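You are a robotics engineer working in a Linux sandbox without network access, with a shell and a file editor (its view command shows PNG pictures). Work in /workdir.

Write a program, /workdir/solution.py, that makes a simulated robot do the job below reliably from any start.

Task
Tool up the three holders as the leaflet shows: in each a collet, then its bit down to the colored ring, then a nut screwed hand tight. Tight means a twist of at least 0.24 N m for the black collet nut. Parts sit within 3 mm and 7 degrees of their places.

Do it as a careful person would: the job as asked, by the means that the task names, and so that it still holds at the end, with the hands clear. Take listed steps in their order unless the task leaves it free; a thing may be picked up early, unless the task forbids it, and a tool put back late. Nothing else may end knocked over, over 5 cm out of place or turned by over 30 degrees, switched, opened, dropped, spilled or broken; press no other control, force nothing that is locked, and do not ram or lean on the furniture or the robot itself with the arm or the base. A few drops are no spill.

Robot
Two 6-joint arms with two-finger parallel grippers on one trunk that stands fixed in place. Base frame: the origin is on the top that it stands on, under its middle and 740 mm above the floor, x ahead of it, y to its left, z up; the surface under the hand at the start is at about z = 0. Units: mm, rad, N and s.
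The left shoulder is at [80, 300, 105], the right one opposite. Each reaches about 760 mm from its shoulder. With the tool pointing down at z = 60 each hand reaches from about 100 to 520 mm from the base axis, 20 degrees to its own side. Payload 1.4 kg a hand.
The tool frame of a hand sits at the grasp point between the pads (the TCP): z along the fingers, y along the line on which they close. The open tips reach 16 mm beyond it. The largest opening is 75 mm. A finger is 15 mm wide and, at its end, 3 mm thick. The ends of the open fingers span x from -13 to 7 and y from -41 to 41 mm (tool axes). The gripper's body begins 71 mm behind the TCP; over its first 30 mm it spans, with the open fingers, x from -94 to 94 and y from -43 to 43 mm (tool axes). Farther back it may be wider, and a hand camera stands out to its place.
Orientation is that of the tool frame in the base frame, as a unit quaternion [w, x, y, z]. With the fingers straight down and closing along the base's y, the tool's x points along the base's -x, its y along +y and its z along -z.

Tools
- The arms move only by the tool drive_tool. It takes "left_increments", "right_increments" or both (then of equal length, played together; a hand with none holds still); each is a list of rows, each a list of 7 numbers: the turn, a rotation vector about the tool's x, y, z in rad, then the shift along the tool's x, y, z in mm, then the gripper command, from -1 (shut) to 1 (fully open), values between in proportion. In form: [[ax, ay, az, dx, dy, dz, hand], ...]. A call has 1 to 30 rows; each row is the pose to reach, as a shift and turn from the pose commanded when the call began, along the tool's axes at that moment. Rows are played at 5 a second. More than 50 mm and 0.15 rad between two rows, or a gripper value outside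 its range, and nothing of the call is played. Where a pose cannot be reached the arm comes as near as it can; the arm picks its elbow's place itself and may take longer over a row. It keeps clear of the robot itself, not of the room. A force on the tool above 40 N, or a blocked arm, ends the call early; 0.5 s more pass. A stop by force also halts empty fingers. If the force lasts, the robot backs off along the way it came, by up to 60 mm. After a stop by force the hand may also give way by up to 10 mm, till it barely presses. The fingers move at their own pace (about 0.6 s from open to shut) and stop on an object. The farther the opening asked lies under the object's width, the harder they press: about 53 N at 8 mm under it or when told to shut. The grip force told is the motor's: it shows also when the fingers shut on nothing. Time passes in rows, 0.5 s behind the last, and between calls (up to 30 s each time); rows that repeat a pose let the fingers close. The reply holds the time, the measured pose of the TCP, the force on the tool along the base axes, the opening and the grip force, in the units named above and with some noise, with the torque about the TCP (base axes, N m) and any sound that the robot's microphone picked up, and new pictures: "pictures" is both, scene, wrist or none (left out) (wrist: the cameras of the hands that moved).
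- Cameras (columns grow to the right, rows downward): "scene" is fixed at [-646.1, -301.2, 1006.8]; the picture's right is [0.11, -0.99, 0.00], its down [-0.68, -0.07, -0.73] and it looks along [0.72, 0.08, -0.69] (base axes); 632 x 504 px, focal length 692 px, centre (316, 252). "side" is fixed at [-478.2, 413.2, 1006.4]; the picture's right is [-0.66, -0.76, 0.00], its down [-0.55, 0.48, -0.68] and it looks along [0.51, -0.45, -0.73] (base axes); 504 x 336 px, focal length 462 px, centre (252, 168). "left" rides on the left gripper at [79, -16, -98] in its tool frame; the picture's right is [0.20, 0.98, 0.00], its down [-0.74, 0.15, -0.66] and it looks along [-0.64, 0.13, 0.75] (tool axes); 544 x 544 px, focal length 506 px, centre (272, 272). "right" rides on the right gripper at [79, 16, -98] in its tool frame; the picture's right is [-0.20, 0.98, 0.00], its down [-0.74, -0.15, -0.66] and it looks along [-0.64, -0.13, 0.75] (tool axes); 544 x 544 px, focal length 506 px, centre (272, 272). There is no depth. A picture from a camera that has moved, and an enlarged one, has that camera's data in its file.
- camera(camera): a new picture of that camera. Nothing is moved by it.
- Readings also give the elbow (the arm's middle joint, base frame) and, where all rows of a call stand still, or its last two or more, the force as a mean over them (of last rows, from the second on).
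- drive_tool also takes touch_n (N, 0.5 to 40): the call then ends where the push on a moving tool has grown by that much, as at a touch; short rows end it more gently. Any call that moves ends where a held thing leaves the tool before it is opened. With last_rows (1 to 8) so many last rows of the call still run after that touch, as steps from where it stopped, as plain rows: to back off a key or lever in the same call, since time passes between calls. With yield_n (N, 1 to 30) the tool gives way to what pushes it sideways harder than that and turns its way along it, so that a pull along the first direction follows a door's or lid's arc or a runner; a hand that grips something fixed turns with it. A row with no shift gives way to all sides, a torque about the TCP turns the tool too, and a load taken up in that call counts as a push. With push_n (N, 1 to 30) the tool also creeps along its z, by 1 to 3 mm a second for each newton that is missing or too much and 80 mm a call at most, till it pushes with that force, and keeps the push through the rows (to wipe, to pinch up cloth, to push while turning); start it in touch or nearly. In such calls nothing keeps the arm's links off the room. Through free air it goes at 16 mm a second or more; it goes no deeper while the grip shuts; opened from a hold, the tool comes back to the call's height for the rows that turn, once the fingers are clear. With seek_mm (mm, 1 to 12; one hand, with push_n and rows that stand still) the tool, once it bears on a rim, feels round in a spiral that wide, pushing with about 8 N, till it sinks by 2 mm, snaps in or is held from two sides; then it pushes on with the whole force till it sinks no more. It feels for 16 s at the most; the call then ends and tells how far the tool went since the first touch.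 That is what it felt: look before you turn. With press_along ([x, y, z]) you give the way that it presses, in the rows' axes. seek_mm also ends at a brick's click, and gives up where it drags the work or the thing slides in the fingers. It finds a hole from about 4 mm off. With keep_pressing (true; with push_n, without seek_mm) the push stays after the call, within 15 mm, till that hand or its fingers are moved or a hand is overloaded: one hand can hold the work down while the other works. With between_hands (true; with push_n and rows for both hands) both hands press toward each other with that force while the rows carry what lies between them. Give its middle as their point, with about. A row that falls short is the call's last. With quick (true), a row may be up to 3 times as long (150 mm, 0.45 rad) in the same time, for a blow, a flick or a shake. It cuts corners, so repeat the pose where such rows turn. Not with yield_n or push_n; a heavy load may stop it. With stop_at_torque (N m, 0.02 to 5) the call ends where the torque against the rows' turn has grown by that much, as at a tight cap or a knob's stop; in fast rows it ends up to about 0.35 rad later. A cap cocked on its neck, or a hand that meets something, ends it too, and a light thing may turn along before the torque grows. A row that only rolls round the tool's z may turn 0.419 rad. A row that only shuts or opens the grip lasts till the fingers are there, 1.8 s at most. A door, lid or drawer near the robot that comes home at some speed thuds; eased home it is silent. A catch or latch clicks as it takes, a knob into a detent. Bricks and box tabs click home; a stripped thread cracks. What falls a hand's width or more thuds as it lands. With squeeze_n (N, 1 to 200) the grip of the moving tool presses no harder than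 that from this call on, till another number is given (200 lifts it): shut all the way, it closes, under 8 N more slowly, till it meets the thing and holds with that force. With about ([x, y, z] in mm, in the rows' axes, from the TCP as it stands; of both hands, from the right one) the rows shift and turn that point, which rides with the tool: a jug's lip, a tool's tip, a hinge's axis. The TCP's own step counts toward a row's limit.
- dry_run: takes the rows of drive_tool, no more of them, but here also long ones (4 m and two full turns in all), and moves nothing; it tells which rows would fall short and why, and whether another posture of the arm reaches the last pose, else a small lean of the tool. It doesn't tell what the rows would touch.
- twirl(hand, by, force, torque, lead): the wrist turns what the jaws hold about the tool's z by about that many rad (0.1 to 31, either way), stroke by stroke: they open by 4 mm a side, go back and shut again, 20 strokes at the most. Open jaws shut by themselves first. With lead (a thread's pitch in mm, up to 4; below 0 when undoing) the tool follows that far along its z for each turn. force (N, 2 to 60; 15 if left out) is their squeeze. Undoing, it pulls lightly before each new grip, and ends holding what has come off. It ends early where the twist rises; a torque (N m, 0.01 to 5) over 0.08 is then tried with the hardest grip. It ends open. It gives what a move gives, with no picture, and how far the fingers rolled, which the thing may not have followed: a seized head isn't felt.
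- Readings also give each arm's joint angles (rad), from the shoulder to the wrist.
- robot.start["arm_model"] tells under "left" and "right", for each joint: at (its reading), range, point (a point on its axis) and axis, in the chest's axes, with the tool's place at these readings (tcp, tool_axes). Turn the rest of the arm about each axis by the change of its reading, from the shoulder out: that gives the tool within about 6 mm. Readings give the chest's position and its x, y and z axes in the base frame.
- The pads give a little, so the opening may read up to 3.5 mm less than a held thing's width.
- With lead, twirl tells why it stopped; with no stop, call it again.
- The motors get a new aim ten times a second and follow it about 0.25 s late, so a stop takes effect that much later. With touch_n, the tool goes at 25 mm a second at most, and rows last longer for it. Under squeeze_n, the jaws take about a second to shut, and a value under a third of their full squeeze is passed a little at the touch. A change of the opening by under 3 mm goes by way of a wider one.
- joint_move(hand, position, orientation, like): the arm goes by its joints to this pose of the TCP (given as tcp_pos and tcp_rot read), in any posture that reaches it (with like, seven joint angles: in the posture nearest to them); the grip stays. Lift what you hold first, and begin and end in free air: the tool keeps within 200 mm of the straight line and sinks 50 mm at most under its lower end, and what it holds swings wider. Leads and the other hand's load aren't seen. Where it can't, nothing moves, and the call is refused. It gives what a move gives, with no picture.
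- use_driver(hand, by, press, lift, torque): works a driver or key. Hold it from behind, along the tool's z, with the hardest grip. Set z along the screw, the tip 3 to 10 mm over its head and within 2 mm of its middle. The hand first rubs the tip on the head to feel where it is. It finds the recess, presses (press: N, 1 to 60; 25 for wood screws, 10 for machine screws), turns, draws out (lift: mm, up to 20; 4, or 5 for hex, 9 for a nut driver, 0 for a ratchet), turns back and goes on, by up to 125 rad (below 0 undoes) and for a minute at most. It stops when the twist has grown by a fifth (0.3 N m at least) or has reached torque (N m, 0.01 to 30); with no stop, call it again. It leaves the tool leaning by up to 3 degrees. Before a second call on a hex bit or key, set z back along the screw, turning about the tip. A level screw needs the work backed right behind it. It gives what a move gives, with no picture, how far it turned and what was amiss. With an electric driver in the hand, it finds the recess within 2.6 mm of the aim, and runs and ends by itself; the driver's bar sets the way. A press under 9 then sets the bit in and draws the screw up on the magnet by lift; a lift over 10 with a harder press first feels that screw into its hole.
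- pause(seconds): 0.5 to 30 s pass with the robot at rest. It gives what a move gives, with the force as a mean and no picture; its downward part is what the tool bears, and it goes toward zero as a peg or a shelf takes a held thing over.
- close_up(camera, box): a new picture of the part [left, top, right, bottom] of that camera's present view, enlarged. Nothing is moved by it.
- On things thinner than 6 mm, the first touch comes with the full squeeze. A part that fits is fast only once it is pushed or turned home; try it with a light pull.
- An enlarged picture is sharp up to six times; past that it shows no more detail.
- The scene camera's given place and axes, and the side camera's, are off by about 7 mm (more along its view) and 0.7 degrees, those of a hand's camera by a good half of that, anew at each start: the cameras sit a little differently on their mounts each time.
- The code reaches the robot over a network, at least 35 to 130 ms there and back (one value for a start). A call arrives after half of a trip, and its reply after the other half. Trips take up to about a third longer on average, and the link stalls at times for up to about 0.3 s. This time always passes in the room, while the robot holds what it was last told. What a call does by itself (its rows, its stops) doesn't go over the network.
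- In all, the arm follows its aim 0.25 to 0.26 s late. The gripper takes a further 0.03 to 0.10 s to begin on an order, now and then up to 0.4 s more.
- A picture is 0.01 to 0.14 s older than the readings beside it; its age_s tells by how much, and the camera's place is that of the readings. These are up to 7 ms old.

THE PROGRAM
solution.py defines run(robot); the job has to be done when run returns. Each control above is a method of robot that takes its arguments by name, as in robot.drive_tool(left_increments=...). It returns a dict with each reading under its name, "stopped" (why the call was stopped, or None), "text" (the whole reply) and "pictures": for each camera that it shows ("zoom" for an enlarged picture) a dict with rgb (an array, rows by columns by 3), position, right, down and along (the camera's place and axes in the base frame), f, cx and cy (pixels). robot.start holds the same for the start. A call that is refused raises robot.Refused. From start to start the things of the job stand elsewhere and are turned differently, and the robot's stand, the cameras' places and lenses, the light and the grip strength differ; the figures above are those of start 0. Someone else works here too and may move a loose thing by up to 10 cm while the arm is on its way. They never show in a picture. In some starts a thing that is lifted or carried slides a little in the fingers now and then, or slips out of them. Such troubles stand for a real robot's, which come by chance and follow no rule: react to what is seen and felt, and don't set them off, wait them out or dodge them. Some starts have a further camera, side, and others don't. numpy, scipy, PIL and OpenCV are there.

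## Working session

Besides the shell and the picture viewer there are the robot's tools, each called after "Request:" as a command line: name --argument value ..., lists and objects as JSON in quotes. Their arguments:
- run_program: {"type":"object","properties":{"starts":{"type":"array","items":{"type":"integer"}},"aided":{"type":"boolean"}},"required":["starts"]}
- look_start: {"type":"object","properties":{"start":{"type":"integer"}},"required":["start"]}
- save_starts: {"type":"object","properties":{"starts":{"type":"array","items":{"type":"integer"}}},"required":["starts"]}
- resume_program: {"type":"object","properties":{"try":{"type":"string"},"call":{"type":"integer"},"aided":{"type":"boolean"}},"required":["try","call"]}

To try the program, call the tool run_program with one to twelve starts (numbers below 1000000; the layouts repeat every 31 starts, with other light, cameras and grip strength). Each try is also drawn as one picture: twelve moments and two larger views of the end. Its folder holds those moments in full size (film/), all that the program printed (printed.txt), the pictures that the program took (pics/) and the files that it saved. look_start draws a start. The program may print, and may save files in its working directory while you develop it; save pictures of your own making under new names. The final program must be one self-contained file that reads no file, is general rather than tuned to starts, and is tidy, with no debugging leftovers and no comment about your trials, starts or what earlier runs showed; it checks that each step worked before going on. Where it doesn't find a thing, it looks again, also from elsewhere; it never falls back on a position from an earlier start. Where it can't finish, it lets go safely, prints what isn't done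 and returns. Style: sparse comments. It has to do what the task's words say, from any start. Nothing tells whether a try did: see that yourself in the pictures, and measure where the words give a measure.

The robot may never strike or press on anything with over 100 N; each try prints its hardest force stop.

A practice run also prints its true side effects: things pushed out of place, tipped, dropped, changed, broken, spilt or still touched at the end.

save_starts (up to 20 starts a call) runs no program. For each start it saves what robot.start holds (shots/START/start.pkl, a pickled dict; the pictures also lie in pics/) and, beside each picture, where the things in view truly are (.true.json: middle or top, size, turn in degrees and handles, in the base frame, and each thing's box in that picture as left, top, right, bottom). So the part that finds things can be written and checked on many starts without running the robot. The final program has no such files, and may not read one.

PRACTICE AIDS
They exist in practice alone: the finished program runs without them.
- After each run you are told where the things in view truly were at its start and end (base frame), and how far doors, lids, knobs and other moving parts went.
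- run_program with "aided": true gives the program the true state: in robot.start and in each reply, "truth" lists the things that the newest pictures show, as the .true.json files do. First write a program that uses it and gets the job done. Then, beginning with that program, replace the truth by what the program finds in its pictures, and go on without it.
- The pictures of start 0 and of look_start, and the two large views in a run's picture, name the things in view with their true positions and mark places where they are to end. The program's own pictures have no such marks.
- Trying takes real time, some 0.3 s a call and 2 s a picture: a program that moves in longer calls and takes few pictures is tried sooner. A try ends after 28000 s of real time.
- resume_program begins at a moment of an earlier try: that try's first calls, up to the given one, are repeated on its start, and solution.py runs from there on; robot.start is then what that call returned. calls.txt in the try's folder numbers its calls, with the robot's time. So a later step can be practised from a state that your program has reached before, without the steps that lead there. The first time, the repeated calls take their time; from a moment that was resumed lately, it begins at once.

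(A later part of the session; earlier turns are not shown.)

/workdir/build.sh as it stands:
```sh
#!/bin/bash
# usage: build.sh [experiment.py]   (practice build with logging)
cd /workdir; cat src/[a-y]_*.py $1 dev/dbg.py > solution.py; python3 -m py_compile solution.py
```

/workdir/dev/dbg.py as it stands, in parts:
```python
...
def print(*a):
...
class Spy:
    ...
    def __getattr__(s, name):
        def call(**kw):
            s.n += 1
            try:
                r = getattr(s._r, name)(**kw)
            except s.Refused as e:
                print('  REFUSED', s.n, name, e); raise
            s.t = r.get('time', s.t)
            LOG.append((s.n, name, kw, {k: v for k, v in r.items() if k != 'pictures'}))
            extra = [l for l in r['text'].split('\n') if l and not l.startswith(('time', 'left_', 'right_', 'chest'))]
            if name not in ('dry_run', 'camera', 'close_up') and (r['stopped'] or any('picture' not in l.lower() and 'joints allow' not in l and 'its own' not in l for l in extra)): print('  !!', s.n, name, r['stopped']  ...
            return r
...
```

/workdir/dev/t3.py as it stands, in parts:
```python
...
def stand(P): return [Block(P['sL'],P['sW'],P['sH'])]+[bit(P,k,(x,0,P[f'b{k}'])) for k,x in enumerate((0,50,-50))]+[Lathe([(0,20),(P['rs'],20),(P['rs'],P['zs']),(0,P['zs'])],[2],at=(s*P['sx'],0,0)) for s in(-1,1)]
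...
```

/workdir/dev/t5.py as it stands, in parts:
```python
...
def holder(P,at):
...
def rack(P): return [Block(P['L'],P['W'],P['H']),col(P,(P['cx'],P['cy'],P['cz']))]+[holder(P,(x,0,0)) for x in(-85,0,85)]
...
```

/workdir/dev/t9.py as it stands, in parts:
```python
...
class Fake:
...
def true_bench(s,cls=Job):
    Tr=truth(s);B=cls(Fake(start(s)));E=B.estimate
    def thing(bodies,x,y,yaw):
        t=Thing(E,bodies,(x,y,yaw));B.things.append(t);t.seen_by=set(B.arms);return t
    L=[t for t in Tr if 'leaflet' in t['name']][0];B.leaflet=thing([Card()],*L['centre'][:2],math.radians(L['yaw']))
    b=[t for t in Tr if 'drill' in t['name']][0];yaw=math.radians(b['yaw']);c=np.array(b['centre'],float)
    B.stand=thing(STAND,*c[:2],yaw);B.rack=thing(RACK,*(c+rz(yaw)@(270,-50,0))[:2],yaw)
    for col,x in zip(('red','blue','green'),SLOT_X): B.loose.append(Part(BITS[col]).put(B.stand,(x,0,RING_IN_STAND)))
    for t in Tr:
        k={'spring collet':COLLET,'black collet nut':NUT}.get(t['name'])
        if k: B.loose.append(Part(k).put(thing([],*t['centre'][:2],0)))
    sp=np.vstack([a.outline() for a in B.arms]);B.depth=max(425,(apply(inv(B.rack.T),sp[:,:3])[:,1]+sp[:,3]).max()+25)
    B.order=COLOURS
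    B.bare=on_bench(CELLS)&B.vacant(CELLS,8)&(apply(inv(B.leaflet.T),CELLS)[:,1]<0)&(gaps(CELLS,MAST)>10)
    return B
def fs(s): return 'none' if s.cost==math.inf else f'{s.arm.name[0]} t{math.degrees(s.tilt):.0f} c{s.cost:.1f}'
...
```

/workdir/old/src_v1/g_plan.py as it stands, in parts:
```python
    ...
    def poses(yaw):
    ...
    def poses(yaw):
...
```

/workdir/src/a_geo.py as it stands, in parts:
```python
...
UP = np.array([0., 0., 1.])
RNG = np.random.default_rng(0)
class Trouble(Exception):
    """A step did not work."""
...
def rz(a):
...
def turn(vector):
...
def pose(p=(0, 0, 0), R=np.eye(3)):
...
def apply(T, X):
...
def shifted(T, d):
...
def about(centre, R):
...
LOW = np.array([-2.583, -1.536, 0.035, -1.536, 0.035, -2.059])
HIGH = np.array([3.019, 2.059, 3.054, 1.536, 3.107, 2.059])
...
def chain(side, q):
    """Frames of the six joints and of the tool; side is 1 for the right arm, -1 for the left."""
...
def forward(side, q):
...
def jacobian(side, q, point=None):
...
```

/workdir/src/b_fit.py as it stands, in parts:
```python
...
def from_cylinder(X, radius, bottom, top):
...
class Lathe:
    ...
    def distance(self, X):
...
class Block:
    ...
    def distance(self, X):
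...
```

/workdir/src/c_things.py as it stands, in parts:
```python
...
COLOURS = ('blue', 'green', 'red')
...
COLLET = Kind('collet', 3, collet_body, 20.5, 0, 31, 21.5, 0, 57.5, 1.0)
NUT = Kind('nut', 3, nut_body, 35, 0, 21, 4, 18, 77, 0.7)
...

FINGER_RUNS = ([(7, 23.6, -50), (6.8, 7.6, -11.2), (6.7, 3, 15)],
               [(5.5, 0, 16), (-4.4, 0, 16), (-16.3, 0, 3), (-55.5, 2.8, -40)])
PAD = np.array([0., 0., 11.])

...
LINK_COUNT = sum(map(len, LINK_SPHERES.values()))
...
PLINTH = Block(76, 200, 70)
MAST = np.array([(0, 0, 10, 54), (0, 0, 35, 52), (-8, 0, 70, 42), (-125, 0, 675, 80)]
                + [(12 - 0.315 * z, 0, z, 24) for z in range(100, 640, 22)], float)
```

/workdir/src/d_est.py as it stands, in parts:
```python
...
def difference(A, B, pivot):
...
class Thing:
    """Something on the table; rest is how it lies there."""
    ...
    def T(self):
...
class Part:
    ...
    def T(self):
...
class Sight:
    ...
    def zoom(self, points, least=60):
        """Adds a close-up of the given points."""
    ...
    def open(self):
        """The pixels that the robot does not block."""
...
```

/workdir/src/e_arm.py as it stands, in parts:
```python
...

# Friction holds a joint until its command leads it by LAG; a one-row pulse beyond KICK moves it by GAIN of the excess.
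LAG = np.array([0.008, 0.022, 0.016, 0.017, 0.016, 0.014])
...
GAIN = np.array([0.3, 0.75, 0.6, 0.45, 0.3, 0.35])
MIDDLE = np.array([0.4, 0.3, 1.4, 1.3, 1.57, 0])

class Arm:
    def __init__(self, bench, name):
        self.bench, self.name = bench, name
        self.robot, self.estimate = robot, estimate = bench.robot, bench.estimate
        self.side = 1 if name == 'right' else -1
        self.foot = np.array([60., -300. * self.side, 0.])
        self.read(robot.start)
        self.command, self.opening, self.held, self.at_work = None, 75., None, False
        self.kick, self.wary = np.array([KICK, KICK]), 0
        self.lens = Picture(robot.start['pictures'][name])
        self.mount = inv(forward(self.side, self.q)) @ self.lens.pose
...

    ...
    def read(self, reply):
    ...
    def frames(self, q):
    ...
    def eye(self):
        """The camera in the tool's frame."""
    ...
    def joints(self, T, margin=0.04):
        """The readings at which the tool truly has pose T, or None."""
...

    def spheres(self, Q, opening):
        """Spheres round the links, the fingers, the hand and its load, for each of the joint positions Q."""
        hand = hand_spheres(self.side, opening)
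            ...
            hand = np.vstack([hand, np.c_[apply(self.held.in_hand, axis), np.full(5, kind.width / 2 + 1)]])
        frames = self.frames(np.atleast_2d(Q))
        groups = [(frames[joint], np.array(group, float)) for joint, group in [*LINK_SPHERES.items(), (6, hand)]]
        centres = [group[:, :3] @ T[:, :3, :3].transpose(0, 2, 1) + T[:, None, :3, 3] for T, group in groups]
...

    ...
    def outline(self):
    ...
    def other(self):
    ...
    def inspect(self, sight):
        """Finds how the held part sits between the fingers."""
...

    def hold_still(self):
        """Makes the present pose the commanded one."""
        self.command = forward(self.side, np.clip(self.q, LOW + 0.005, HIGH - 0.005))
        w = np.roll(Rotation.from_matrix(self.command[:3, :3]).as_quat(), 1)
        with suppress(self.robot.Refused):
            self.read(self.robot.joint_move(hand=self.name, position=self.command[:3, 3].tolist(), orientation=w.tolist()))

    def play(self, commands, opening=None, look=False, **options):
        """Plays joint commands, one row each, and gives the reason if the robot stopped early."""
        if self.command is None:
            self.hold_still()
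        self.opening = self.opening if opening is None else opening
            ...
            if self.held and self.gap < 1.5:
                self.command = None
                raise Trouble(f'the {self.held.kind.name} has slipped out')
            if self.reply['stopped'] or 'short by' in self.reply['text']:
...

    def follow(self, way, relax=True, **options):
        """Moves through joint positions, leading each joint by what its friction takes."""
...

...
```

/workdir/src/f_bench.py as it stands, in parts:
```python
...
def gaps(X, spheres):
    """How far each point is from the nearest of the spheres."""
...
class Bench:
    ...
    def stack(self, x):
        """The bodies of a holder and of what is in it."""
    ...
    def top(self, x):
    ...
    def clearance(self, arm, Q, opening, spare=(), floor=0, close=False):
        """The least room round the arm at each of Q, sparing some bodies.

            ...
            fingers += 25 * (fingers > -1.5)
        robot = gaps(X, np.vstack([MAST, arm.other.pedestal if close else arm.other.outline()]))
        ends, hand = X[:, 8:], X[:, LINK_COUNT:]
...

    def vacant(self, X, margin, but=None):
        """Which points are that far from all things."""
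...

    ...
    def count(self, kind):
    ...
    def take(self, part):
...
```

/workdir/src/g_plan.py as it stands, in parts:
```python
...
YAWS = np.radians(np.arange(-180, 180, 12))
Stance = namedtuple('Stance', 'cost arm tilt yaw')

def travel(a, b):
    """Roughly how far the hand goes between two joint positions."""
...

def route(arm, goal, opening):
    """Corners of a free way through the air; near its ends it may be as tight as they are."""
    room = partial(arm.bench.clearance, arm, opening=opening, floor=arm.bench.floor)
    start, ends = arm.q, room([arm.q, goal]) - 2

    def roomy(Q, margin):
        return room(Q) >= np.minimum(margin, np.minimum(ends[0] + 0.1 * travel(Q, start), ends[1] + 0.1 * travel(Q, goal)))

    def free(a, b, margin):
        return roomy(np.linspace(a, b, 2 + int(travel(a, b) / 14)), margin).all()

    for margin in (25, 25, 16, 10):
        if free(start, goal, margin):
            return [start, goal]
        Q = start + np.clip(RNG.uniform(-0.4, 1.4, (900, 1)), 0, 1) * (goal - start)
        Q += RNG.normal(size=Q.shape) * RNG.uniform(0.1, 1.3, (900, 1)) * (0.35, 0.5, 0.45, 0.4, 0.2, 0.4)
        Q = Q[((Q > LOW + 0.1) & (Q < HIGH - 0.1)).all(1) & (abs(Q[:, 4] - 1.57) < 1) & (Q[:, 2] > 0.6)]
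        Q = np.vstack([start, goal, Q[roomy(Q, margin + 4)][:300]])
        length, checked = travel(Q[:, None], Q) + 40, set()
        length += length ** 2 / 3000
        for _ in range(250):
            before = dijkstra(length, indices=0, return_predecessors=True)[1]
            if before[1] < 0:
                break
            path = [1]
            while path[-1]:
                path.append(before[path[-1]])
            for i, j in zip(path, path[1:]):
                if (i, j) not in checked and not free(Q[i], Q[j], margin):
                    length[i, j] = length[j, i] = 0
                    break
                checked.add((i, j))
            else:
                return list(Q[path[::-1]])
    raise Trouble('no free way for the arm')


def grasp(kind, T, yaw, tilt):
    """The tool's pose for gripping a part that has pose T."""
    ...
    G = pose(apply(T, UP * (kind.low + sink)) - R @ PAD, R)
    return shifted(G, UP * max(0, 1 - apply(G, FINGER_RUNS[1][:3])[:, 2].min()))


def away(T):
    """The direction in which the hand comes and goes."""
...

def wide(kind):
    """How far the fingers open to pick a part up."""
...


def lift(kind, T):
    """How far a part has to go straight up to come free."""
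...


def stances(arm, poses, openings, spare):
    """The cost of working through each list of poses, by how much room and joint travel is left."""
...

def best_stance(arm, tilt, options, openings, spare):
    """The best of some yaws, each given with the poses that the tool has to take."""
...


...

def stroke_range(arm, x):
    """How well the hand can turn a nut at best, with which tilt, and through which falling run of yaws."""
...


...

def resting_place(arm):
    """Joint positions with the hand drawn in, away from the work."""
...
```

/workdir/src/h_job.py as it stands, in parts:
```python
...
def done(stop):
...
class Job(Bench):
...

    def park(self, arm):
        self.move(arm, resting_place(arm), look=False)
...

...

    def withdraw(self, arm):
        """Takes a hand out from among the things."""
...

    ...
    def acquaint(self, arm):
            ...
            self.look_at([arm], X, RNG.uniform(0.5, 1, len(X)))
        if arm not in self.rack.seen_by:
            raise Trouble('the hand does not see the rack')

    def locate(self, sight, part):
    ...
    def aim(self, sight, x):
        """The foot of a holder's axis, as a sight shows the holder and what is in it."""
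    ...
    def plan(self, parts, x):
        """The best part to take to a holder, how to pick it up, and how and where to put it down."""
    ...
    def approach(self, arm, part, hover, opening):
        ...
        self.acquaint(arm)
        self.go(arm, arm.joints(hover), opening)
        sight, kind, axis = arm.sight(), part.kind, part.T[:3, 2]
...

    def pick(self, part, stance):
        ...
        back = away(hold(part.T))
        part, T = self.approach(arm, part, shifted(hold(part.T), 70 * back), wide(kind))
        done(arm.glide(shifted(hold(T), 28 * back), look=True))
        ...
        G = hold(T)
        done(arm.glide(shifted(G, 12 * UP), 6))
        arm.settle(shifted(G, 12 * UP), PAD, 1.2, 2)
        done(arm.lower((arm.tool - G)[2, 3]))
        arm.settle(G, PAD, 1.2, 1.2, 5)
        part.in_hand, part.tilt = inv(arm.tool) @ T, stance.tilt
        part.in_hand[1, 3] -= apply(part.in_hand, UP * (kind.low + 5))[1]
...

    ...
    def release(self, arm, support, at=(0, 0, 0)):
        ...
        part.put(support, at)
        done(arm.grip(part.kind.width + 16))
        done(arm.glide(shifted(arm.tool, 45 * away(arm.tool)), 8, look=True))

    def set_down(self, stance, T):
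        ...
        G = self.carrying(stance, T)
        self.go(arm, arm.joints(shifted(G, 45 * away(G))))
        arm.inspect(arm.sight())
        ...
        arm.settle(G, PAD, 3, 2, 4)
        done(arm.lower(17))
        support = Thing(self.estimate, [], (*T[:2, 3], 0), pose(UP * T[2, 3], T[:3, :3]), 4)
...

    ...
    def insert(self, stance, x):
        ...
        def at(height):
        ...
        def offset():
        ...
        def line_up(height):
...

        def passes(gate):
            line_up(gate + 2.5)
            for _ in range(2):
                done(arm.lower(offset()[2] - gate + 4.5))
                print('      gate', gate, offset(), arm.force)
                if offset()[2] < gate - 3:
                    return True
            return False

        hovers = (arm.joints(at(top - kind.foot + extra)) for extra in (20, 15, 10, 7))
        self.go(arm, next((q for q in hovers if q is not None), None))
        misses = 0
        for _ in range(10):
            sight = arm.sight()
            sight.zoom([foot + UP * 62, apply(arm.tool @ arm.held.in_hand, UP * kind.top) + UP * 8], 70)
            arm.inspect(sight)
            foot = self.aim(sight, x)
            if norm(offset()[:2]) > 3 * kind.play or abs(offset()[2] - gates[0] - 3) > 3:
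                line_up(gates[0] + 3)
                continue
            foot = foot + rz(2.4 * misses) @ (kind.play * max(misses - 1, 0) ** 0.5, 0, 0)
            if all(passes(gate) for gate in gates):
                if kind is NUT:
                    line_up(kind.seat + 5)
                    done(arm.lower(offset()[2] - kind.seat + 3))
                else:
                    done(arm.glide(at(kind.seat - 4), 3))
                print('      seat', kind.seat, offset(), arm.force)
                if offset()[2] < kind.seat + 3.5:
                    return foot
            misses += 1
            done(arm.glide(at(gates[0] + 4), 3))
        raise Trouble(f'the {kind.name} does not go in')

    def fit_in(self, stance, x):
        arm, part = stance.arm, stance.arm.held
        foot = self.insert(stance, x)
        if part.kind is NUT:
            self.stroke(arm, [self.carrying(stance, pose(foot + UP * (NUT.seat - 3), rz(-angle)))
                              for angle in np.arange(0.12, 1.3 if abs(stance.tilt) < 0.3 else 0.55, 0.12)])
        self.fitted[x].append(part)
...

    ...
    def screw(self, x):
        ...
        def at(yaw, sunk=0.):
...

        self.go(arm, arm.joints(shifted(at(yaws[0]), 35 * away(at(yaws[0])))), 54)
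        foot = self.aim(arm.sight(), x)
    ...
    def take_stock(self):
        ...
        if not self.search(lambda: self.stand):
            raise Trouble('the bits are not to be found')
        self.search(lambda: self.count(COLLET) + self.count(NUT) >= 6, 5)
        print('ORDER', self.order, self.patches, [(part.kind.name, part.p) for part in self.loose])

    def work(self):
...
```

```bash
cd /workdir; cp -r src old/src_v2; python3 - <<'E'
import re
def sub(f,a,b,n=1):
    s=open(f).read(); assert s.count(a)==n,(f,a,s.count(a)); open(f,'w').write(s.replace(a,b))
def block(f,a,b,new):
    s=open(f).read(); i=s.index(a); j=s.index(b,i) if b else len(s); open(f,'w').write(s[:i]+new+s[j:])
E_='src/e_arm.py'
block(E_,'# Friction holds','MIDDLE =','''# Friction holds a joint until its command leads it by LAG (forwards, backwards).
# A one-row pulse that exceeds this by more than KICK moves the joint by GAIN of the rest.
LAG = np.array([(10, 21.5, 18, 25, 20, 17), (10, 27, 25, 26, 19, 21)]) / 1000
KICK = np.array([(11, 10.5, 10, 2, 5, 5), (11, 18, 10, 2, 5, 5)]) / 1000
GAIN = np.array([0.6, 0.56, 0.5, 0.34, 0.38, 0.35])
SHOULDER = np.eye(6)[1]
''')
sub(E_,'''        self.command, self.opening, self.held, self.at_work = None, 75., None, False
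        self.kick, self.wary = np.array([KICK, KICK]), 0
''','''        self.command, self.adrift, self.opening, self.held, self.at_work = None, True, 75., None, False
        self.stickiness, self.wary, self.handicap = np.zeros((2, 6)), 0, 0.4 * (self.side < 0)
''')
sub(E_,'''    def spheres(self, Q, opening):
''','''    def reach(self, T):
        q = self.joints(T, -0.02)
        if q is None:
            raise Trouble('a pose is out of reach')
        return q

    def spheres(self, Q, opening, as_read=False):
''')
sub(E_,'''        frames = self.frames(np.atleast_2d(Q))
''','''        frames = chain(self.side, np.atleast_2d(Q)) if as_read else self.frames(np.atleast_2d(Q))
''')
block(E_,'    def hold_still','    def play','''    def hold_still(self):
        """Makes the present pose the commanded one."""
        self.command = forward(self.side, np.clip(self.q, LOW + 0.005, HIGH - 0.005))
        w = np.roll(Rotation.from_matrix(self.command[:3, :3]).as_quat(), 1)
        with suppress(self.robot.Refused):
            self.read(self.robot.joint_move(hand=self.name, position=self.command[:3, 3].tolist(), orientation=w.tolist()))
            self.adrift = False

''')
sub(E_,'''        if self.command is None:
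            self.hold_still()''','''        if self.adrift:
            self.hold_still()''')
sub(E_,'''                self.command = None
                raise''','''                self.adrift = True
                raise''')
sub(E_,'''                self.command = None
                self.wary += 6 * ("robot's body" in self.reply['text'])''','''                self.adrift = True
                self.wary += 5 * ('would meet' in self.reply['text'])''')
block(E_,'    def follow',None,'''    def lag(self, Q, way):
        """By how much the command has to lead each joint to move it that way; the shoulder takes more at a long reach."""
        reach = norm((chain(self.side, Q)[5][..., :3, 3] - self.foot)[..., :2], axis=-1, keepdims=True)
        return np.where(way > 0, *LAG) * np.clip(way / 0.002, -1, 1) * (1 + SHOULDER * (reach - 320) / 423)

    def follow(self, way, relax=True, **options):
        """Moves through joint positions, leading each joint by what its friction takes."""
        way = np.array(way)
        led = way + self.lag(way, way[np.minimum(np.arange(len(way)) + 1, len(way) - 1)] - np.vstack([self.q, way[:-1]]))
        return self.play([*led, led[-1], way[-1]] if relax else led, **options)

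    def line(self, goal, step, start=None):
        start = self.tool if start is None else start
        d = difference(goal, start, (0, 0, 0))
        n = math.ceil(max(norm(d[:3]) / step, norm(d[3:]) / 0.12, 1))
        return [self.reach(pose(start[:3, 3] + d[:3] * k / n, turn(d[3:] * k / n) @ start[:3, :3])) for k in range(1, n + 1)]

    def glide(self, goal, step=15, **options):
        return self.follow(self.line(goal, step), **options)

    def raised(self, q, height):
        return q + SHOULDER * height / jacobian(self.side, q)[2, 1]

    def lower(self, depth, least=0):
        """Lowers the hand by the shoulder alone: friction holds the other joints, so it does not stray."""
        end = np.maximum(self.raised(self.q, -depth), self.q + SHOULDER * least)
        return self.follow(np.linspace(self.q, end, 2 + int(abs(depth) / 2.5))[1:])

    def grip(self, opening, **options):
        return self.play([self.q] * 2, opening, **options)

    def nudge(self, error):
        """Moves the joints by small amounts: by a pulse, or for more by a short steady lead."""
        start, sign, size = self.q, np.sign(error), abs(error)
        which, far = ((sign < 0).astype(int), np.arange(6)), size > 0.012
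        lead = self.lag(start, sign) + sign * self.stickiness[which]
        steady, pulse = far * (error + lead), ~far * (lead + sign * KICK[which] + error / GAIN)
        self.play([start + steady] * 2 * int(far.any()) + [start + steady + pulse, start + error * np.where(far, 1, 0.6)])
        short = sign * (error - self.q + start) / np.where(far, 1, GAIN)
        self.stickiness[which] = np.clip(self.stickiness[which] + np.clip(0.5 * short, -0.004, 0.005), -0.012, 0.018)

    def settle(self, goal, point, sideways, height=1.5, tries=10):
        """Brings a point of the tool to where it is in pose goal, by wrist and shoulder alone if that leaves it straight."""
        target, wanted = apply(goal, point), self.reach(goal)
        for attempt in range(tries + 1):
            miss, error = target - apply(self.tool, point), wanted - self.q
            J, turning = np.split(jacobian(self.side, self.q, apply(forward(self.side, self.q), point)), 2)
            there = norm(miss[:2]) < sideways and abs(miss[2]) < height and norm(turning @ error) < 0.04
            if there or attempt == tries:
                return there
            for move in (np.zeros(6), error * (abs(error) > (0.006, 0.012, 0.012, 0.02, 0.02, 0.02))):
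                rest = miss - J @ move
                sweep = np.linalg.solve(J[:2, 3:5], rest[:2])
                if abs(rest[2] - J[2, 3:5] @ sweep) < 0.7 * height:
                    move[3:5] += sweep
                else:
                    move[[1, 3, 4]] += np.linalg.solve(J[:, [1, 3, 4]], rest)
                if norm(turning @ (error - move)) < 0.032:
                    break
            self.nudge(move * (abs(move) * np.maximum(norm(J, axis=0), 60) > 0.4 * sideways))
''')
F_='src/f_bench.py'
block(F_,'        robot = gaps(X, np.vstack([MAST','    def vacant','''        return np.minimum.reduce([room, flat, gaps(X, MAST) - radii - 4]).min(1).clip(max=self.elbow_room(arm, Q, opening, close))

    def elbow_room(self, arm, Q, opening, close):
        """The room between the arm and the rest of the robot, which goes by its readings when it keeps clear of itself."""
        X, radii = arm.spheres(Q, opening, as_read=True)
        room = gaps(X, np.vstack([MAST, arm.other.pedestal if close else arm.other.outline()]))
        ends, hand = X[:, 8:], X[:, LINK_COUNT:]
        room[:, 8:] = np.minimum.reduce([room[:, 8:], from_cylinder(ends - arm.foot, 50, -20, 130)]
                                        + [PLINTH.distance(ends - each.foot + (7, 0, 0)) for each in self.arms])
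        upper_arm = (norm(hand[:, :, None] - X[:, None, :3], axis=-1) - radii[:3]).min(2)
        room[:, LINK_COUNT:] = np.minimum(room[:, LINK_COUNT:], upper_arm)
        return (room - radii)[:, :-5 if arm.held else None].min(1) - 11 - arm.wary

''')
G_='src/g_plan.py'
block(G_,'def route','def grasp','''def route(arm, goal, opening):
    """Corners of a free way through the air, grown from both ends; near them it may be as tight as they are."""
    room = partial(arm.bench.clearance, arm, opening=opening, floor=arm.bench.floor)
    start, ends = arm.q, room([arm.q, goal]) - 2

    def stretch(a, b):
        Q = np.linspace(a, b, 2 + int(travel(a, b) / 14))
        needed = np.minimum(margin, np.minimum(ends[0] + 0.1 * travel(Q, start), ends[1] + 0.1 * travel(Q, goal)))
        free = np.logical_and.accumulate(room(Q) >= needed)
        return b if free.all() else Q[max(free.sum() - 2, 0)]

    def shortened(way):
        dense = [q for a, b in zip(way, way[1:]) for q in np.linspace(a, b, 2 + int(travel(a, b) / 80))[1:]]
        way = way[:1]
        while dense:
            i = next((i for i in range(len(dense) - 1, 0, -1) if not travel(stretch(way[-1], dense[i]), dense[i])), 0)
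            way, dense = way + [dense[i]], dense[i + 1:]
        return way

    trees = [[start]], [[goal]]
    for attempt in range(900):
        margin = np.interp(attempt, (100, 600), (25, 8))
        target = start + RNG.choice([0, RNG.random(), 1]) * (goal - start)
        target += RNG.normal(size=6) * RNG.uniform(0, 0.6 + attempt / 300) * (0.5, 0.5, 0.45, 0.4, 0.2, 0.5)
        target = np.clip(target, LOW + (0.1, 0.1, 0.55, 0.1, 0.55, 0.1), HIGH - (0.1, 0.1, 0.1, 0.1, 0.55, 0.1))
        for tree in trees[::1 - 2 * (attempt % 2)]:
            way = tree[travel(np.array([way[-1] for way in tree]), target).argmin()]
            target = stretch(way[-1], target) if attempt else stretch(way[-1], goal)
            tree.append(way + [target])
        if not travel(trees[0][-1][-1], trees[1][-1][-1]):
            return shortened(shortened(trees[1][-1] + trees[0][-1][::-1])[::-1])
    raise Trouble('no free way for the arm')


''')
sub(G_,"'cost arm tilt yaw')","'cost arm tilt yaw opening')")
block(G_,'def wide','def lift','')
block(G_,'def best_stance','def stroke_range','''def best_stance(arm, tilt, options, width, opening, spare):
    """The best of some yaws, each given with the poses that the tool has to take."""
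    if not options:
        return Stance(math.inf, arm, tilt, 0, opening)
    lean = np.arcsin([-poses[0][2, 0] for poses in options.values()])
    costs = stances(arm, list(options.values()), (width, opening), spare) + (lean - 0.14) ** 2 + arm.handicap
    costs += arm.bench.unrest * RNG.random(len(costs))
    return Stance(costs.min(), arm, tilt, list(options)[costs.argmin()], opening)


def table_stance(arm, tilt, kind, T, spare=()):
    """How best to pick up or set down a part that has pose T; where room is short, the fingers open less."""
    grasps = {yaw: grasp(kind, T, yaw, tilt) for yaw in (YAWS if abs(T[2, 2]) > 0.7 else (0, math.pi))}
    options = {yaw: [G, shifted(G, lift(kind, T)), shifted(G, 70 * away(G))] for yaw, G in grasps.items() if G[2, 2] < -0.6}
    wide = best_stance(arm, tilt, options, kind.width, min(kind.width * 2.6, 62), spare)
    if wide.cost < 1.5:
        return wide
    narrow = best_stance(arm, tilt, options, kind.width, kind.width + 14, spare)
    return narrow._replace(cost=narrow.cost + 1) if narrow.cost + 1 < wide.cost else wide


def holder_stance(arm, tilt, kind, x):
    """How best to put a part into a holder."""
    bench = arm.bench
    seat = apply(bench.rack.T, (x, 0, kind.seat))
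    rise = UP * (bench.top(x) - kind.foot + 10 - kind.seat)
    grasps = {yaw: grasp(kind, pose(seat), yaw, tilt) for yaw in YAWS if -0.5 < tilt < 1.4}
    options = {yaw: [G, shifted(G, 45 * away(G)), shifted(G, rise)] + [about(seat, rz(-0.5)) @ G] * (kind is NUT)
               for yaw, G in grasps.items()}
    return best_stance(arm, tilt, options, kind.width, kind.width + 14, bench.stack(x))


''')
block(G_,'def resting_place',None,'''def resting_place(arm, shunned):
    """Joint positions with the hand drawn in, away from the work and from some spheres."""
    Q = np.array([(heading, -0.6, 2.05, 1.4, 1.57, 0) for heading in np.arange(-1.5, 0.1, 0.3)])
    X, radii = arm.spheres(Q, arm.opening)
    apart = (gaps(X, shunned) - radii).min(1)
    return Q[(np.minimum(arm.bench.clearance(arm, Q, arm.opening), 12) + np.minimum(apart, 150) / 6 - abs(Q[:, 0] + 0.6)).argmax()]
''')
H='src/h_job.py'
block(H,'    def park','    def withdraw','''    def park(self, arm, shunned=MAST):
        place = resting_place(arm, shunned)
        if travel(arm.q, place) > 40:
            self.move(arm, place, look=False)
        arm.at_work = False

    def go(self, arm, goal, opening=None):
        """Like move, with the other arm out of the way first."""
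        X, radii = arm.spheres(np.linspace(arm.q, goal, 12), 75)
        if arm.other.at_work or (gaps(X, arm.other.outline()[3:]) - radii).min() < 110:
            try:
                self.park(arm.other, np.c_[X[-1], radii])
            except Trouble:
                self.withdraw(arm.other)
        arm.at_work = True
        self.move(arm, goal, opening)

''')
sub(H,'''        if arm not in self.rack.seen_by:
''','''        if arm not in self.rack.seen_by:
            arm.handicap += 5
''')
sub(H,'self.go(arm, arm.joints(hover), opening)','self.go(arm, arm.reach(hover), opening)')
sub(H,'70 * back), wide(kind))','70 * back), stance.opening)')
sub(H,'''        done(arm.glide(shifted(G, 12 * UP), 6))
        arm.settle(shifted(G, 12 * UP), PAD, 1.2, 2)
        done(arm.lower((arm.tool - G)[2, 3]))
        arm.settle(G, PAD, 1.2, 1.2, 5)
''','''        above = arm.frames(arm.raised(arm.reach(G), 12))[-1]
        for _ in range(2):
            done(arm.glide(above, 6))
            arm.settle(above, PAD, 1.5, 3, 6)
            done(arm.lower((arm.tool - G)[2, 3] - 1))
            if arm.settle(G, PAD, 1.5, 1.3, 6) or norm(apply(arm.tool - G, PAD)) < 3:
                break
''')
sub(H,'''        done(arm.grip(part.kind.width + 16))''','''        done(arm.grip(part.kind.width + 14))''')
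sub(H,'self.go(arm, arm.joints(shifted(G, 45 * away(G))))','self.go(arm, arm.reach(shifted(G, 45 * away(G))))')
sub(H,'done(arm.lower(17))','done(arm.lower((arm.tool - G)[2, 3] + 14))')
block(H,'        def passes(gate)','    def fit_in','''        def passes(gate):
            if offset()[2] > gate - 3:
                line_up(gate + 2.5)
            for _ in range(2):
                if offset()[2] > gate - 3:
                    done(arm.lower(offset()[2] - gate + 4.5, 0.018))
                    print('      gate', gate, offset(), arm.force)
            return offset()[2] < gate - 3

        hovers = [at(top - kind.foot + extra) for extra in (20, 15, 10, 7)]
        self.go(arm, arm.reach(next((T for T in hovers if arm.joints(T) is not None), hovers[-1])))
        misses = 0
        for _ in range(10):
            sight = arm.sight()
            sight.zoom([foot + UP * 62, apply(arm.tool @ arm.held.in_hand, UP * kind.top) + UP * 8], 70)
            arm.inspect(sight)
            tips = apply(inv(arm.held.in_hand), FINGERTIPS)[:, 2].min()
            seat = kind.seat if kind is NUT else max(kind.seat, top - tips)
            if seat > kind.seat + 10:
                arm.held.failures += 3
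                raise Trouble(f'the {kind.name} is held too low')
            foot = self.aim(sight, x)
            if norm(offset()[:2]) > 3 * kind.play or abs(offset()[2] - gates[0] - 3) > 3:
                line_up(gates[0] + 3)
                continue
            foot = foot + rz(2.4 * misses) @ (kind.play * max(misses - 1, 0) ** 0.5, 0, 0)
            if all(passes(gate) for gate in gates):
                if kind is NUT:
                    if offset()[2] > seat + 3:
                        line_up(min(offset()[2], seat + 5))
                    done(arm.lower(offset()[2] - seat + 3, 0.015))
                else:
                    done(arm.glide(at(seat - 3), 3))
                print('      seat', seat, offset(), arm.force)
                if offset()[2] < seat + 3.5:
                    return foot
            misses += 1
            done(arm.glide(at(gates[0] + 4), 3))
        raise Trouble(f'the {kind.name} does not go in')

''')
sub(H,"self.go(arm, arm.joints(shifted(at(yaws[0]), 35 * away(at(yaws[0])))), 54)","self.go(arm, arm.reach(shifted(at(yaws[0]), 35 * away(at(yaws[0])))), 54)")
sub(H,'''            raise Trouble('the bits are not to be found')
''','''            raise Trouble('the bits are not to be found')
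        tray = self.stand.T[:3, 3] - 100 * self.rack.T[:3, 1]
        self.things.append(Thing(self.estimate, [TRAY], (*tray[:2], self.estimate[self.rack][2])))
''')
C='src/c_things.py'
sub(C,'''
FINGER_RUNS =''','''TRAY = Block(166, 46, 11)

FINGER_RUNS =''')
sub(C,'''PAD = np''','''FINGERTIPS = FINGER_RUNS[1][:3]
PAD = np''')
sub(G_,'apply(G, FINGER_RUNS[1][:3])','apply(G, FINGERTIPS)')
sub('dev/t9.py',"    B.order=COLOURS\n","    B.order=COLOURS\n    tr=B.stand.T[:3,3]-100*B.rack.T[:3,1];thing([TRAY],*tr[:2],yaw)\n")
sub('dev/dbg.py',"'picture' not in l.lower() and","'picture' not in l.lower() and 'stops so far' not in l and")
E
cd dev; cat > t19.py <<'E'
from t9 import *
for off in ((0,0),(-5,10),(5,10),(-5,18),(8,-8)):
    B=true_bench(0);R=B.arms[0];B.estimate.x[B.estimate.slots[R][12:14]]=off
    p=[p for p in B.loose if p.kind is COLLET and p.p[1]<-100]
    t=time.time();c,_,a,b,spot=B.plan(p,85);print(off,c,fs(a),np.degrees(a.yaw),a.opening,fs(b),spot is not None,time.time()-t)
E
python3 t19.py; (python3 t9.py 0 1 3 6 7 8 9 10 11 12 13 14 15 16 17 > /tmp/a.txt & python3 t9.py 18 19 20 21 22 23 24 25 26 27 28 29 30 33 35 > /tmp/b.txt; wait); cat /tmp/a.txt /tmp/b.txt | cut -c1-330
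```

```text
(0, 0) 1.2622629516650687 r t0 c1.2 72.0 53.300000000000004 r t0 c0.0 False 0.5864348411560059
(-5, 10) 4.069463546451272 l t42 c3.3 -119.99999999999999 34.5 l t42 c0.8 False 3.407968759536743
(5, 10) 2.9828512938998593 r t-12 c2.7 84.0 53.300000000000004 r t-12 c0.3 False 0.563197135925293
(-5, 18) 4.069463546451272 l t42 c3.3 -119.99999999999999 34.5 l t42 c0.8 False 3.3898041248321533
(8, -8) 0.6544898194010489 r t0 c0.6 72.0 53.300000000000004 r t0 c0.0 False 0.5783705711364746
 0 8s
 1 6s
 3 6s
 6 | col0 r t-12 c2.4 -> c0.4 | col85 r t8 c4.4 -> c0.0 10s
 7 5s
 8 | nut85 DRAG r742 3.3 p24 5s
 9 6s
10 | col85 r t0 c2.0 -> c0.2 7s
11 6s
12 | col0 l t24 c0.7 -> c0.6 | red85 r t47 c2.1 -> c0.8 [-85 l t16 110] [0 l t31 83] | nut85 DRAG r723 2.7 p24 [85 l t37 41] 6s
13 7s
14 6s
15 6s
16 | red85 r t47 c2.1 -> c0.8 [-85 l t24 138] | nut0 l t31 c1.0 -> c0.6 [0 l t31 110] | nut85 DRAG r682 3.6 p36 [85 l t37 41] 6s
17 7s
18 | nut85 DRAG r688 1.9 p42 6s
19 7s
20 7s
21 6s
22 7s
23 6s
24 5s
25 | col85 r t47 c2.7 -> c0.5 6s
26 6s
27 | nut85 DRAG r714 2.4 p30 6s
28 6s
29 | col85 r t24 c3.5 -> c0.1 7s
30 7s
33 6s
35 6s
```

```bash
cd /workdir/dev; cat > t20.py <<'E'
from t9 import *
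B=true_bench(0);R=B.arms[0];B.estimate.x[B.estimate.slots[R][12:14]]=(-5,10)
p=[p for p in B.loose if p.kind is COLLET and p.p[1]<-100][0]
for tilt in (-25,-12,0,8):
  for yaw in (72,84,96,108):
    G=grasp(COLLET,p.T,math.radians(yaw),math.radians(tilt));out=f'{tilt} {yaw}'
    for T in (G,shifted(G,70*away(G))):
        q=R.joints(T,.08)
        if q is None: out+=' | none '+str(R.joints(T,-.2));continue
        X,rad=R.spheres(q,34,True);X=X[0];out+=' |'
        for nm,d in (('pl',PLINTH.distance(X-R.foot+(7,0,0))),('ped',from_cylinder(X-R.foot,50,-20,130)),('mast',gaps(X,MAST)),('up',(norm(X[:,None]-X[None,:3],axis=-1)-rad[:3]).min(1))):
            k=8 if nm!='up' else 12;d=(d-rad)[k:];i=d.argmin();out+=f' {nm} {d[i]:.0f}({i+k})'
        out+=f' all {B.clearance(R,q,34,p.column,close=True)[0]:.0f}'
    print(out)
E
python3 t20.py
```

```text
-25 72 | pl 15(12) ped 55(46) mast 19(37) up 29(46) all 4 | none [1.483 0.071 1.991 1.506 1.476 0.206]
-25 84 | pl 19(12) ped 50(46) mast 9(43) up 20(46) all -6 | none [1.588 0.091 1.97  1.514 1.519 0.111]
-25 96 | pl 19(25) ped 46(46) mast -7(11) up 14(46) all -18 | none [1.693 0.099 1.962 1.517 1.563 0.016]
-25 108 | pl 15(25) ped 43(46) mast -32(11) up 9(46) all -44 | none [ 1.798  0.095  1.966  1.516  1.608 -0.079]
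-12 72 | pl 15(12) ped 31(46) mast 33(37) up 23(46) all 4 | pl 33(12) ped 72(12) mast 63(37) up 42(46) all 22
-12 84 | pl 19(12) ped 22(46) mast 28(43) up 11(46) all -0 | pl 36(12) ped 76(12) mast 51(11) up 31(46) all 20
-12 96 | pl 19(25) ped 16(46) mast 15(11) up 1(46) all -10 | pl 36(25) ped 80(12) mast 31(11) up 23(46) all 12
-12 108 | pl 15(25) ped 14(46) mast 1(11) up -4(46) all -15 | pl 33(25) ped 77(25) mast 13(11) up 19(46) all -0
0 72 | pl 13(18) ped 12(46) mast 49(37) up 24(46) all 1 | pl 28(12) ped 63(18) mast 78(37) up 34(46) all 17
0 84 | pl 18(18) ped -2(46) mast 45(37) up 8(46) all -13 | pl 30(12) ped 63(46) mast 70(11) up 20(46) all 9
0 96 | pl 18(31) ped -8(46) mast 44(11) up -4(46) all -19 | pl 30(25) ped 61(46) mast 60(11) up 9(46) all -2
0 108 | pl 13(31) ped -9(46) mast 38(11) up -9(46) all -20 | pl 28(25) ped 62(46) mast 53(11) up 5(46) all -6
8 72 | pl 7(20) ped 6(46) mast 60(37) up 28(46) all -5 | pl 25(12) ped 53(46) mast 90(37) up 30(46) all 14
8 84 | pl 12(20) ped -15(46) mast 58(37) up 10(46) all -26 | pl 27(12) ped 49(46) mast 86(37) up 11(46) all 0
8 96 | pl 12(33) ped -20(46) mast 62(37) up -4(46) all -31 | pl 27(25) ped 49(46) mast 85(11) up -2(46) all -13
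8 108 | pl 7(33) ped -20(46) mast 64(11) up -9(46) all -31 | pl 25(25) ped 49(46) mast 83(11) up -7(46) all -18
```

```bash
cd /workdir; python3 - <<'E'
def sub(f,a,b,n=1):
    s=open(f).read(); assert s.count(a)==n,(f,a,s.count(a)); open(f,'w').write(s.replace(a,b))
sub('src/f_bench.py','''        return np.minimum.reduce([room, flat, gaps(X, MAST) - radii - 4]).min(1).clip(max=self.elbow_room(arm, Q, opening, close))
''','''        room = np.minimum.reduce([room, flat, gaps(X, MAST) - radii - 4]).min(1)
        return np.minimum(room, self.elbow_room(arm, Q, opening, close) * (2 if close else 1))
''')
E
cd dev; python3 t19.py; cd ..; ./build.sh
```

```text
(0, 0) 0.05569149538677862 r t0 c0.0 72.0 53.300000000000004 r t0 c0.0 False 0.6919353008270264
(-5, 10) 2.8060626429286692 r t-12 c2.5 72.0 34.5 r t-12 c0.3 False 0.7185933589935303
(5, 10) 1.2711355197163694 r t-12 c1.0 84.0 53.300000000000004 r t-12 c0.3 False 0.6810522079467773
(-5, 18) 3.345538979674483 l t37 c2.7 -119.99999999999999 34.5 l t37 c0.7 False 0.7030715942382812
(8, -8) 0.030123785619472886 r t8 c0.0 72.0 53.300000000000004 r t8 c0.0 False 0.6227402687072754
```

Request:
run_program --starts '[0,8,12,18,27,29,6,25]'

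```text
start 0: the program ran to its end; ended at 947 s after 404 calls; force stops 0; side effects: none; picture: runs/018_start0/film.png
truly, at the start (base frame, mm): spring collet middle [81.0, -35.0, 16.0], turned -91.0 degrees; spring collet middle [37.0, -162.0, 16.0], turned 28.0 degrees; spring collet middle [243.0, -11.0, 16.0], turned 99.0 degrees; blue drill bit middle [85.0, 113.0, 36.0], turned -45.0 degrees; green sanding drum middle [120.0, 78.0, 33.0], turned -45.0 degrees; red ball probe middle [49.0, 148.0, 34.0], turned -45.0 degrees; black collet nut middle [532.0, -375.0, 11.0], turned -38.0 degrees; black collet nut middle [408.0, -356.0, 11.0], turned -9.0 degrees; black collet nut middle [153.0, -234.0, 11.0], turned -19.0 degrees; tooling leaflet middle [400.0, 85.0, 133.0], turned -29.0 degrees
truly, at the end (base frame, mm): spring collet middle [240.0, -113.0, 72.0], turned 172.0 degrees; spring collet middle [300.0, -174.0, 72.0], turned 75.0 degrees; spring collet middle [180.0, -53.0, 72.0], turned 96.0 degrees; blue drill bit middle [180.0, -54.0, 98.0], turned -108.0 degrees; green sanding drum middle [240.0, -113.0, 95.0], turned -132.0 degrees; red ball probe middle [300.0, -174.0, 96.0], turned -157.0 degrees; black collet nut middle [240.0, -113.0, 81.0], turned -64.0 degrees; black collet nut middle [180.0, -53.0, 81.0], turned 44.0 degrees; black collet nut middle [301.0, -173.0, 81.0], turned -42.0 degrees; tooling leaflet middle [400.0, 85.0, 133.0], turned -29.0 degrees
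TROUBLE the arm fell short
TROUBLE the arm fell short
TROUBLE the arm fell short
calls 404 time 947.0

start 8: the program ran to its end; ended at 958 s after 459 calls; force stops 0; side effects: none; picture: runs/018_start8/film.png
truly, at the start (base frame, mm): spring collet middle [325.0, 123.0, 16.0], turned 78.0 degrees; spring collet middle [563.0, -103.0, 16.0], turned -84.0 degrees; spring collet middle [269.0, 215.0, 16.0], turned -154.0 degrees; blue drill bit middle [297.0, 42.0, 36.0], turned -45.0 degrees; green sanding drum middle [332.0, 7.0, 33.0], turned -45.0 degrees; red ball probe middle [262.0, 78.0, 34.0], turned -45.0 degrees; black collet nut middle [324.0, -221.0, 11.0], turned 44.0 degrees; black collet nut middle [762.0, -541.0, 11.0], turned 108.0 degrees; black collet nut middle [634.0, -260.0, 11.0], turned -31.0 degrees; tooling leaflet middle [626.0, 52.0, 133.0], turned -51.0 degrees
truly, at the end (base frame, mm): spring collet middle [392.0, -124.0, 73.0], turned 42.0 degrees; spring collet middle [513.0, -244.0, 72.0], turned -85.0 degrees; spring collet middle [453.0, -184.0, 73.0], turned 159.0 degrees; blue drill bit middle [392.0, -124.0, 98.0], turned -84.0 degrees; green sanding drum middle [712.0, -571.0, 6.0], turned -176.0 degrees; red ball probe middle [513.0, -244.0, 96.0], turned 180.0 degrees; black collet nut middle [392.0, -124.0, 81.0], turned 47.0 degrees; black collet nut middle [513.0, -244.0, 81.0], turned 121.0 degrees; black collet nut middle [453.0, -184.0, 81.0], turned -77.0 degrees
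TROUBLE the collet is not where it was
TROUBLE a pose is out of reach
calls 459 time 958.0

start 12: the program ran to its end; ended at 1271 s after 655 calls; force stops 0; side effects: none; picture: runs/018_start12/film.png
truly, at the start (base frame, mm): spring collet middle [64.0, 69.0, 16.0], turned -9.0 degrees; spring collet middle [283.0, 260.0, 16.0], turned 152.0 degrees; spring collet middle [252.0, 141.0, 16.0], turned 175.0 degrees; blue drill bit middle [230.0, 90.0, 36.0], turned 0.0 degrees; green sanding drum middle [280.0, 90.0, 33.0], turned 0.0 degrees; red ball probe middle [180.0, 90.0, 34.0], turned 0.0 degrees; black collet nut middle [398.0, -80.0, 11.0], turned 9.0 degrees; black collet nut middle [557.0, -75.0, 11.0], turned -88.0 degrees; black collet nut middle [758.0, -110.0, 11.0], turned -53.0 degrees; tooling leaflet middle [554.0, 256.0, 133.0], turned 18.0 degrees
truly, at the end (base frame, mm): spring collet middle [499.0, 40.0, 72.0], turned 74.0 degrees; spring collet middle [585.0, 40.0, 72.0], turned 148.0 degrees; spring collet middle [414.0, 40.0, 72.0], turned 139.0 degrees; blue drill bit middle [414.0, 40.0, 98.0], turned 22.0 degrees; green sanding drum middle [499.0, 40.0, 95.0], turned 36.0 degrees; red ball probe middle [584.0, 40.0, 96.0], turned 36.0 degrees; black collet nut middle [415.0, 40.0, 81.0], turned -1.0 degrees; black collet nut middle [500.0, 40.0, 81.0], turned -100.0 degrees; black collet nut middle [585.0, 40.0, 81.0], turned -39.0 degrees; tooling leaflet middle [554.0, 256.0, 133.0], turned 18.0 degrees
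calls 655 time 1270.5

start 18: the program ran to its end; ended at 882 s after 405 calls; force stops 0; side effects: none; picture: runs/018_start18/film.png
truly, at the start (base frame, mm): spring collet middle [414.0, 21.0, 16.0], turned 133.0 degrees; spring collet middle [278.0, -211.0, 16.0], turned -29.0 degrees; spring collet middle [452.0, -25.0, 16.0], turned 135.0 degrees; blue drill bit middle [262.0, 78.0, 36.0], turned -45.0 degrees; green sanding drum middle [297.0, 42.0, 33.0], turned -45.0 degrees; red ball probe middle [226.0, 113.0, 34.0], turned -45.0 degrees; black collet nut middle [723.0, -485.0, 11.0], turned 23.0 degrees; black collet nut middle [327.0, -185.0, 11.0], turned 171.0 degrees; black collet nut middle [490.0, -371.0, 11.0], turned -162.0 degrees; tooling leaflet middle [587.0, 95.0, 133.0], turned -51.0 degrees
truly, at the end (base frame, mm): spring collet middle [477.0, -209.0, 72.0], turned 110.0 degrees; spring collet middle [357.0, -88.0, 72.0], turned -18.0 degrees; spring collet middle [418.0, -148.0, 72.0], turned 146.0 degrees; blue drill bit middle [357.0, -88.0, 98.0], turned -134.0 degrees; red ball probe middle [477.0, -209.0, 96.0], turned -169.0 degrees; black collet nut middle [477.0, -209.0, 81.0], turned -6.0 degrees; black collet nut middle [417.0, -148.0, 81.0], turned 163.0 degrees; black collet nut middle [357.0, -88.0, 81.0], turned -137.0 degrees
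TROUBLE the collet is not where it was
calls 405 time 881.9

start 27: the program ran to its end; ended at 986 s after 487 calls; force stops 0; side effects: none; picture: runs/018_start27/film.png
truly, at the start (base frame, mm): spring collet middle [256.0, 212.0, 16.0], turned -113.0 degrees; spring collet middle [179.0, 52.0, 16.0], turned -115.0 degrees; spring collet middle [336.0, -293.0, 16.0], turned 137.0 degrees; blue drill bit middle [297.0, 42.0, 36.0], turned -45.0 degrees; green sanding drum middle [332.0, 7.0, 33.0], turned -45.0 degrees; red ball probe middle [262.0, 78.0, 34.0], turned -45.0 degrees; black collet nut middle [652.0, -407.0, 11.0], turned -58.0 degrees; black collet nut middle [774.0, -319.0, 11.0], turned -58.0 degrees; black collet nut middle [414.0, -408.0, 11.0], turned 4.0 degrees; tooling leaflet middle [665.0, -12.0, 133.0], turned -32.0 degrees
truly, at the end (base frame, mm): spring collet middle [453.0, -184.0, 73.0], turned -173.0 degrees; spring collet middle [512.0, -244.0, 72.0], turned 147.0 degrees; spring collet middle [392.0, -124.0, 72.0], turned 161.0 degrees; blue drill bit middle [392.0, -124.0, 98.0], turned -146.0 degrees; green sanding drum middle [453.0, -184.0, 95.0], turned -15.0 degrees; red ball probe middle [512.0, -244.0, 96.0], turned -168.0 degrees; black collet nut middle [453.0, -184.0, 81.0], turned -55.0 degrees; black collet nut middle [513.0, -244.0, 81.0], turned -35.0 degrees; black collet nut middle [392.0, -124.0, 81.0], turned 16.0 degrees
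TROUBLE stopped in row 9 (right hand): the arm was blocked; the commanded pose is now the measured one
calls 487 time 985.7

start 29: the program ran to its end; ended at 567 s after 248 calls; force stops 0; side effects: none; picture: runs/018_start29/film.png
truly, at the start (base frame, mm): spring collet middle [278.0, -25.0, 16.0], turned -95.0 degrees; spring collet middle [152.0, -191.0, 16.0], turned -171.0 degrees; spring collet middle [204.0, -148.0, 16.0], turned 69.0 degrees; blue drill bit middle [156.0, 42.0, 36.0], turned -45.0 degrees; green sanding drum middle [191.0, 7.0, 33.0], turned -45.0 degrees; red ball probe middle [120.0, 78.0, 34.0], turned -45.0 degrees; black collet nut middle [676.0, -486.0, 11.0], turned -43.0 degrees; black collet nut middle [317.0, -480.0, 11.0], turned 137.0 degrees; black collet nut middle [486.0, -342.0, 11.0], turned -26.0 degrees; tooling leaflet middle [566.0, -83.0, 133.0], turned -53.0 degrees
truly, at the end (base frame, mm): spring collet middle [251.0, -124.0, 72.0], turned -107.0 degrees; spring collet middle [311.0, -184.0, 72.0], turned -171.0 degrees; spring collet middle [204.0, -148.0, 16.0], turned 69.0 degrees; blue drill bit middle [251.0, -124.0, 98.0], turned -121.0 degrees; green sanding drum middle [310.0, -184.0, 95.0], turned -156.0 degrees; red ball probe middle [120.0, 78.0, 34.0], turned -45.0 degrees; black collet nut middle [676.0, -486.0, 11.0], turned -43.0 degrees; black collet nut middle [311.0, -184.0, 81.0], turned 175.0 degrees; black collet nut middle [251.0, -124.0, 81.0], turned 0.0 degrees; tooling leaflet middle [566.0, -83.0, 133.0], turned -53.0 degrees
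TROUBLE the collet is out of reach
TROUBLE the collet is out of reach
TROUBLE the collet is out of reach
TROUBLE the collet is out of reach
TROUBLE the collet is out of reach
TROUBLE the collet is out of reach
TROUBLE the collet is out of reach
TROUBLE the collet is out of reach
TROUBLE the collet is out of reach
TROUBLE the collet is out of reach
Not done: holder 3 lacks its collet, its bit, its nut, the tightening of its nut
calls 248 time 567.1

start 6: the program ran to its end; ended at 845 s after 383 calls; force stops 0; side effects: none; picture: runs/018_start6/film.png
truly, at the start (base frame, mm): spring collet middle [71.0, 36.0, 16.0], turned -104.0 degrees; spring collet middle [300.0, -124.0, 16.0], turned 161.0 degrees; spring collet middle [370.0, -31.0, 16.0], turned 28.0 degrees; blue drill bit middle [226.0, 113.0, 36.0], turned -45.0 degrees; green sanding drum middle [262.0, 78.0, 33.0], turned -45.0 degrees; red ball probe middle [191.0, 148.0, 34.0], turned -45.0 degrees; black collet nut middle [538.0, -288.0, 11.0], turned -111.0 degrees; black collet nut middle [293.0, -233.0, 11.0], turned -89.0 degrees; black collet nut middle [543.0, -479.0, 11.0], turned -63.0 degrees; tooling leaflet middle [480.0, 169.0, 133.0], turned -59.0 degrees
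truly, at the end (base frame, mm): spring collet middle [382.0, -113.0, 72.0], turned -176.0 degrees; spring collet middle [321.0, -53.0, 73.0], turned 160.0 degrees; spring collet middle [442.0, -173.0, 73.0], turned 2.0 degrees; blue drill bit middle [321.0, -53.0, 98.0], turned -120.0 degrees; green sanding drum middle [382.0, -114.0, 95.0], turned -144.0 degrees; red ball probe middle [442.0, -173.0, 96.0], turned -156.0 degrees; black collet nut middle [382.0, -113.0, 81.0], turned -98.0 degrees; black collet nut middle [322.0, -53.0, 81.0], turned -76.0 degrees; black collet nut middle [442.0, -173.0, 81.0], turned -38.0 degrees; tooling leaflet middle [480.0, 169.0, 133.0], turned -59.0 degrees
TROUBLE the arm fell short
calls 383 time 845.5

start 25: the program ran to its end; ended at 825 s after 369 calls; force stops 0; side effects: none; picture: runs/018_start25/film.png
truly, at the start (base frame, mm): spring collet middle [300.0, 0.0, 16.0], turned -102.0 degrees; spring collet middle [231.0, -169.0, 16.0], turned 5.0 degrees; spring collet middle [62.0, 168.0, 16.0], turned -20.0 degrees; blue drill bit middle [191.0, 78.0, 36.0], turned -45.0 degrees; green sanding drum middle [226.0, 42.0, 33.0], turned -45.0 degrees; red ball probe middle [156.0, 113.0, 34.0], turned -45.0 degrees; black collet nut middle [542.0, -448.0, 11.0], turned 92.0 degrees; black collet nut middle [422.0, -341.0, 11.0], turned 158.0 degrees; black collet nut middle [668.0, -329.0, 11.0], turned -44.0 degrees; tooling leaflet middle [571.0, 52.0, 133.0], turned -39.0 degrees
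truly, at the end (base frame, mm): spring collet middle [286.0, -89.0, 72.0], turned -102.0 degrees; spring collet middle [346.0, -149.0, 72.0], turned -8.0 degrees; spring collet middle [407.0, -209.0, 72.0], turned -115.0 degrees; blue drill bit middle [286.0, -89.0, 98.0], turned -119.0 degrees; green sanding drum middle [346.0, -148.0, 95.0], turned 36.0 degrees; red ball probe middle [407.0, -209.0, 96.0], turned -155.0 degrees; black collet nut middle [346.0, -148.0, 81.0], turned 119.0 degrees; black collet nut middle [286.0, -88.0, 81.0], turned -177.0 degrees; black collet nut middle [407.0, -209.0, 81.0], turned -54.0 degrees
calls 369 time 824.6
```

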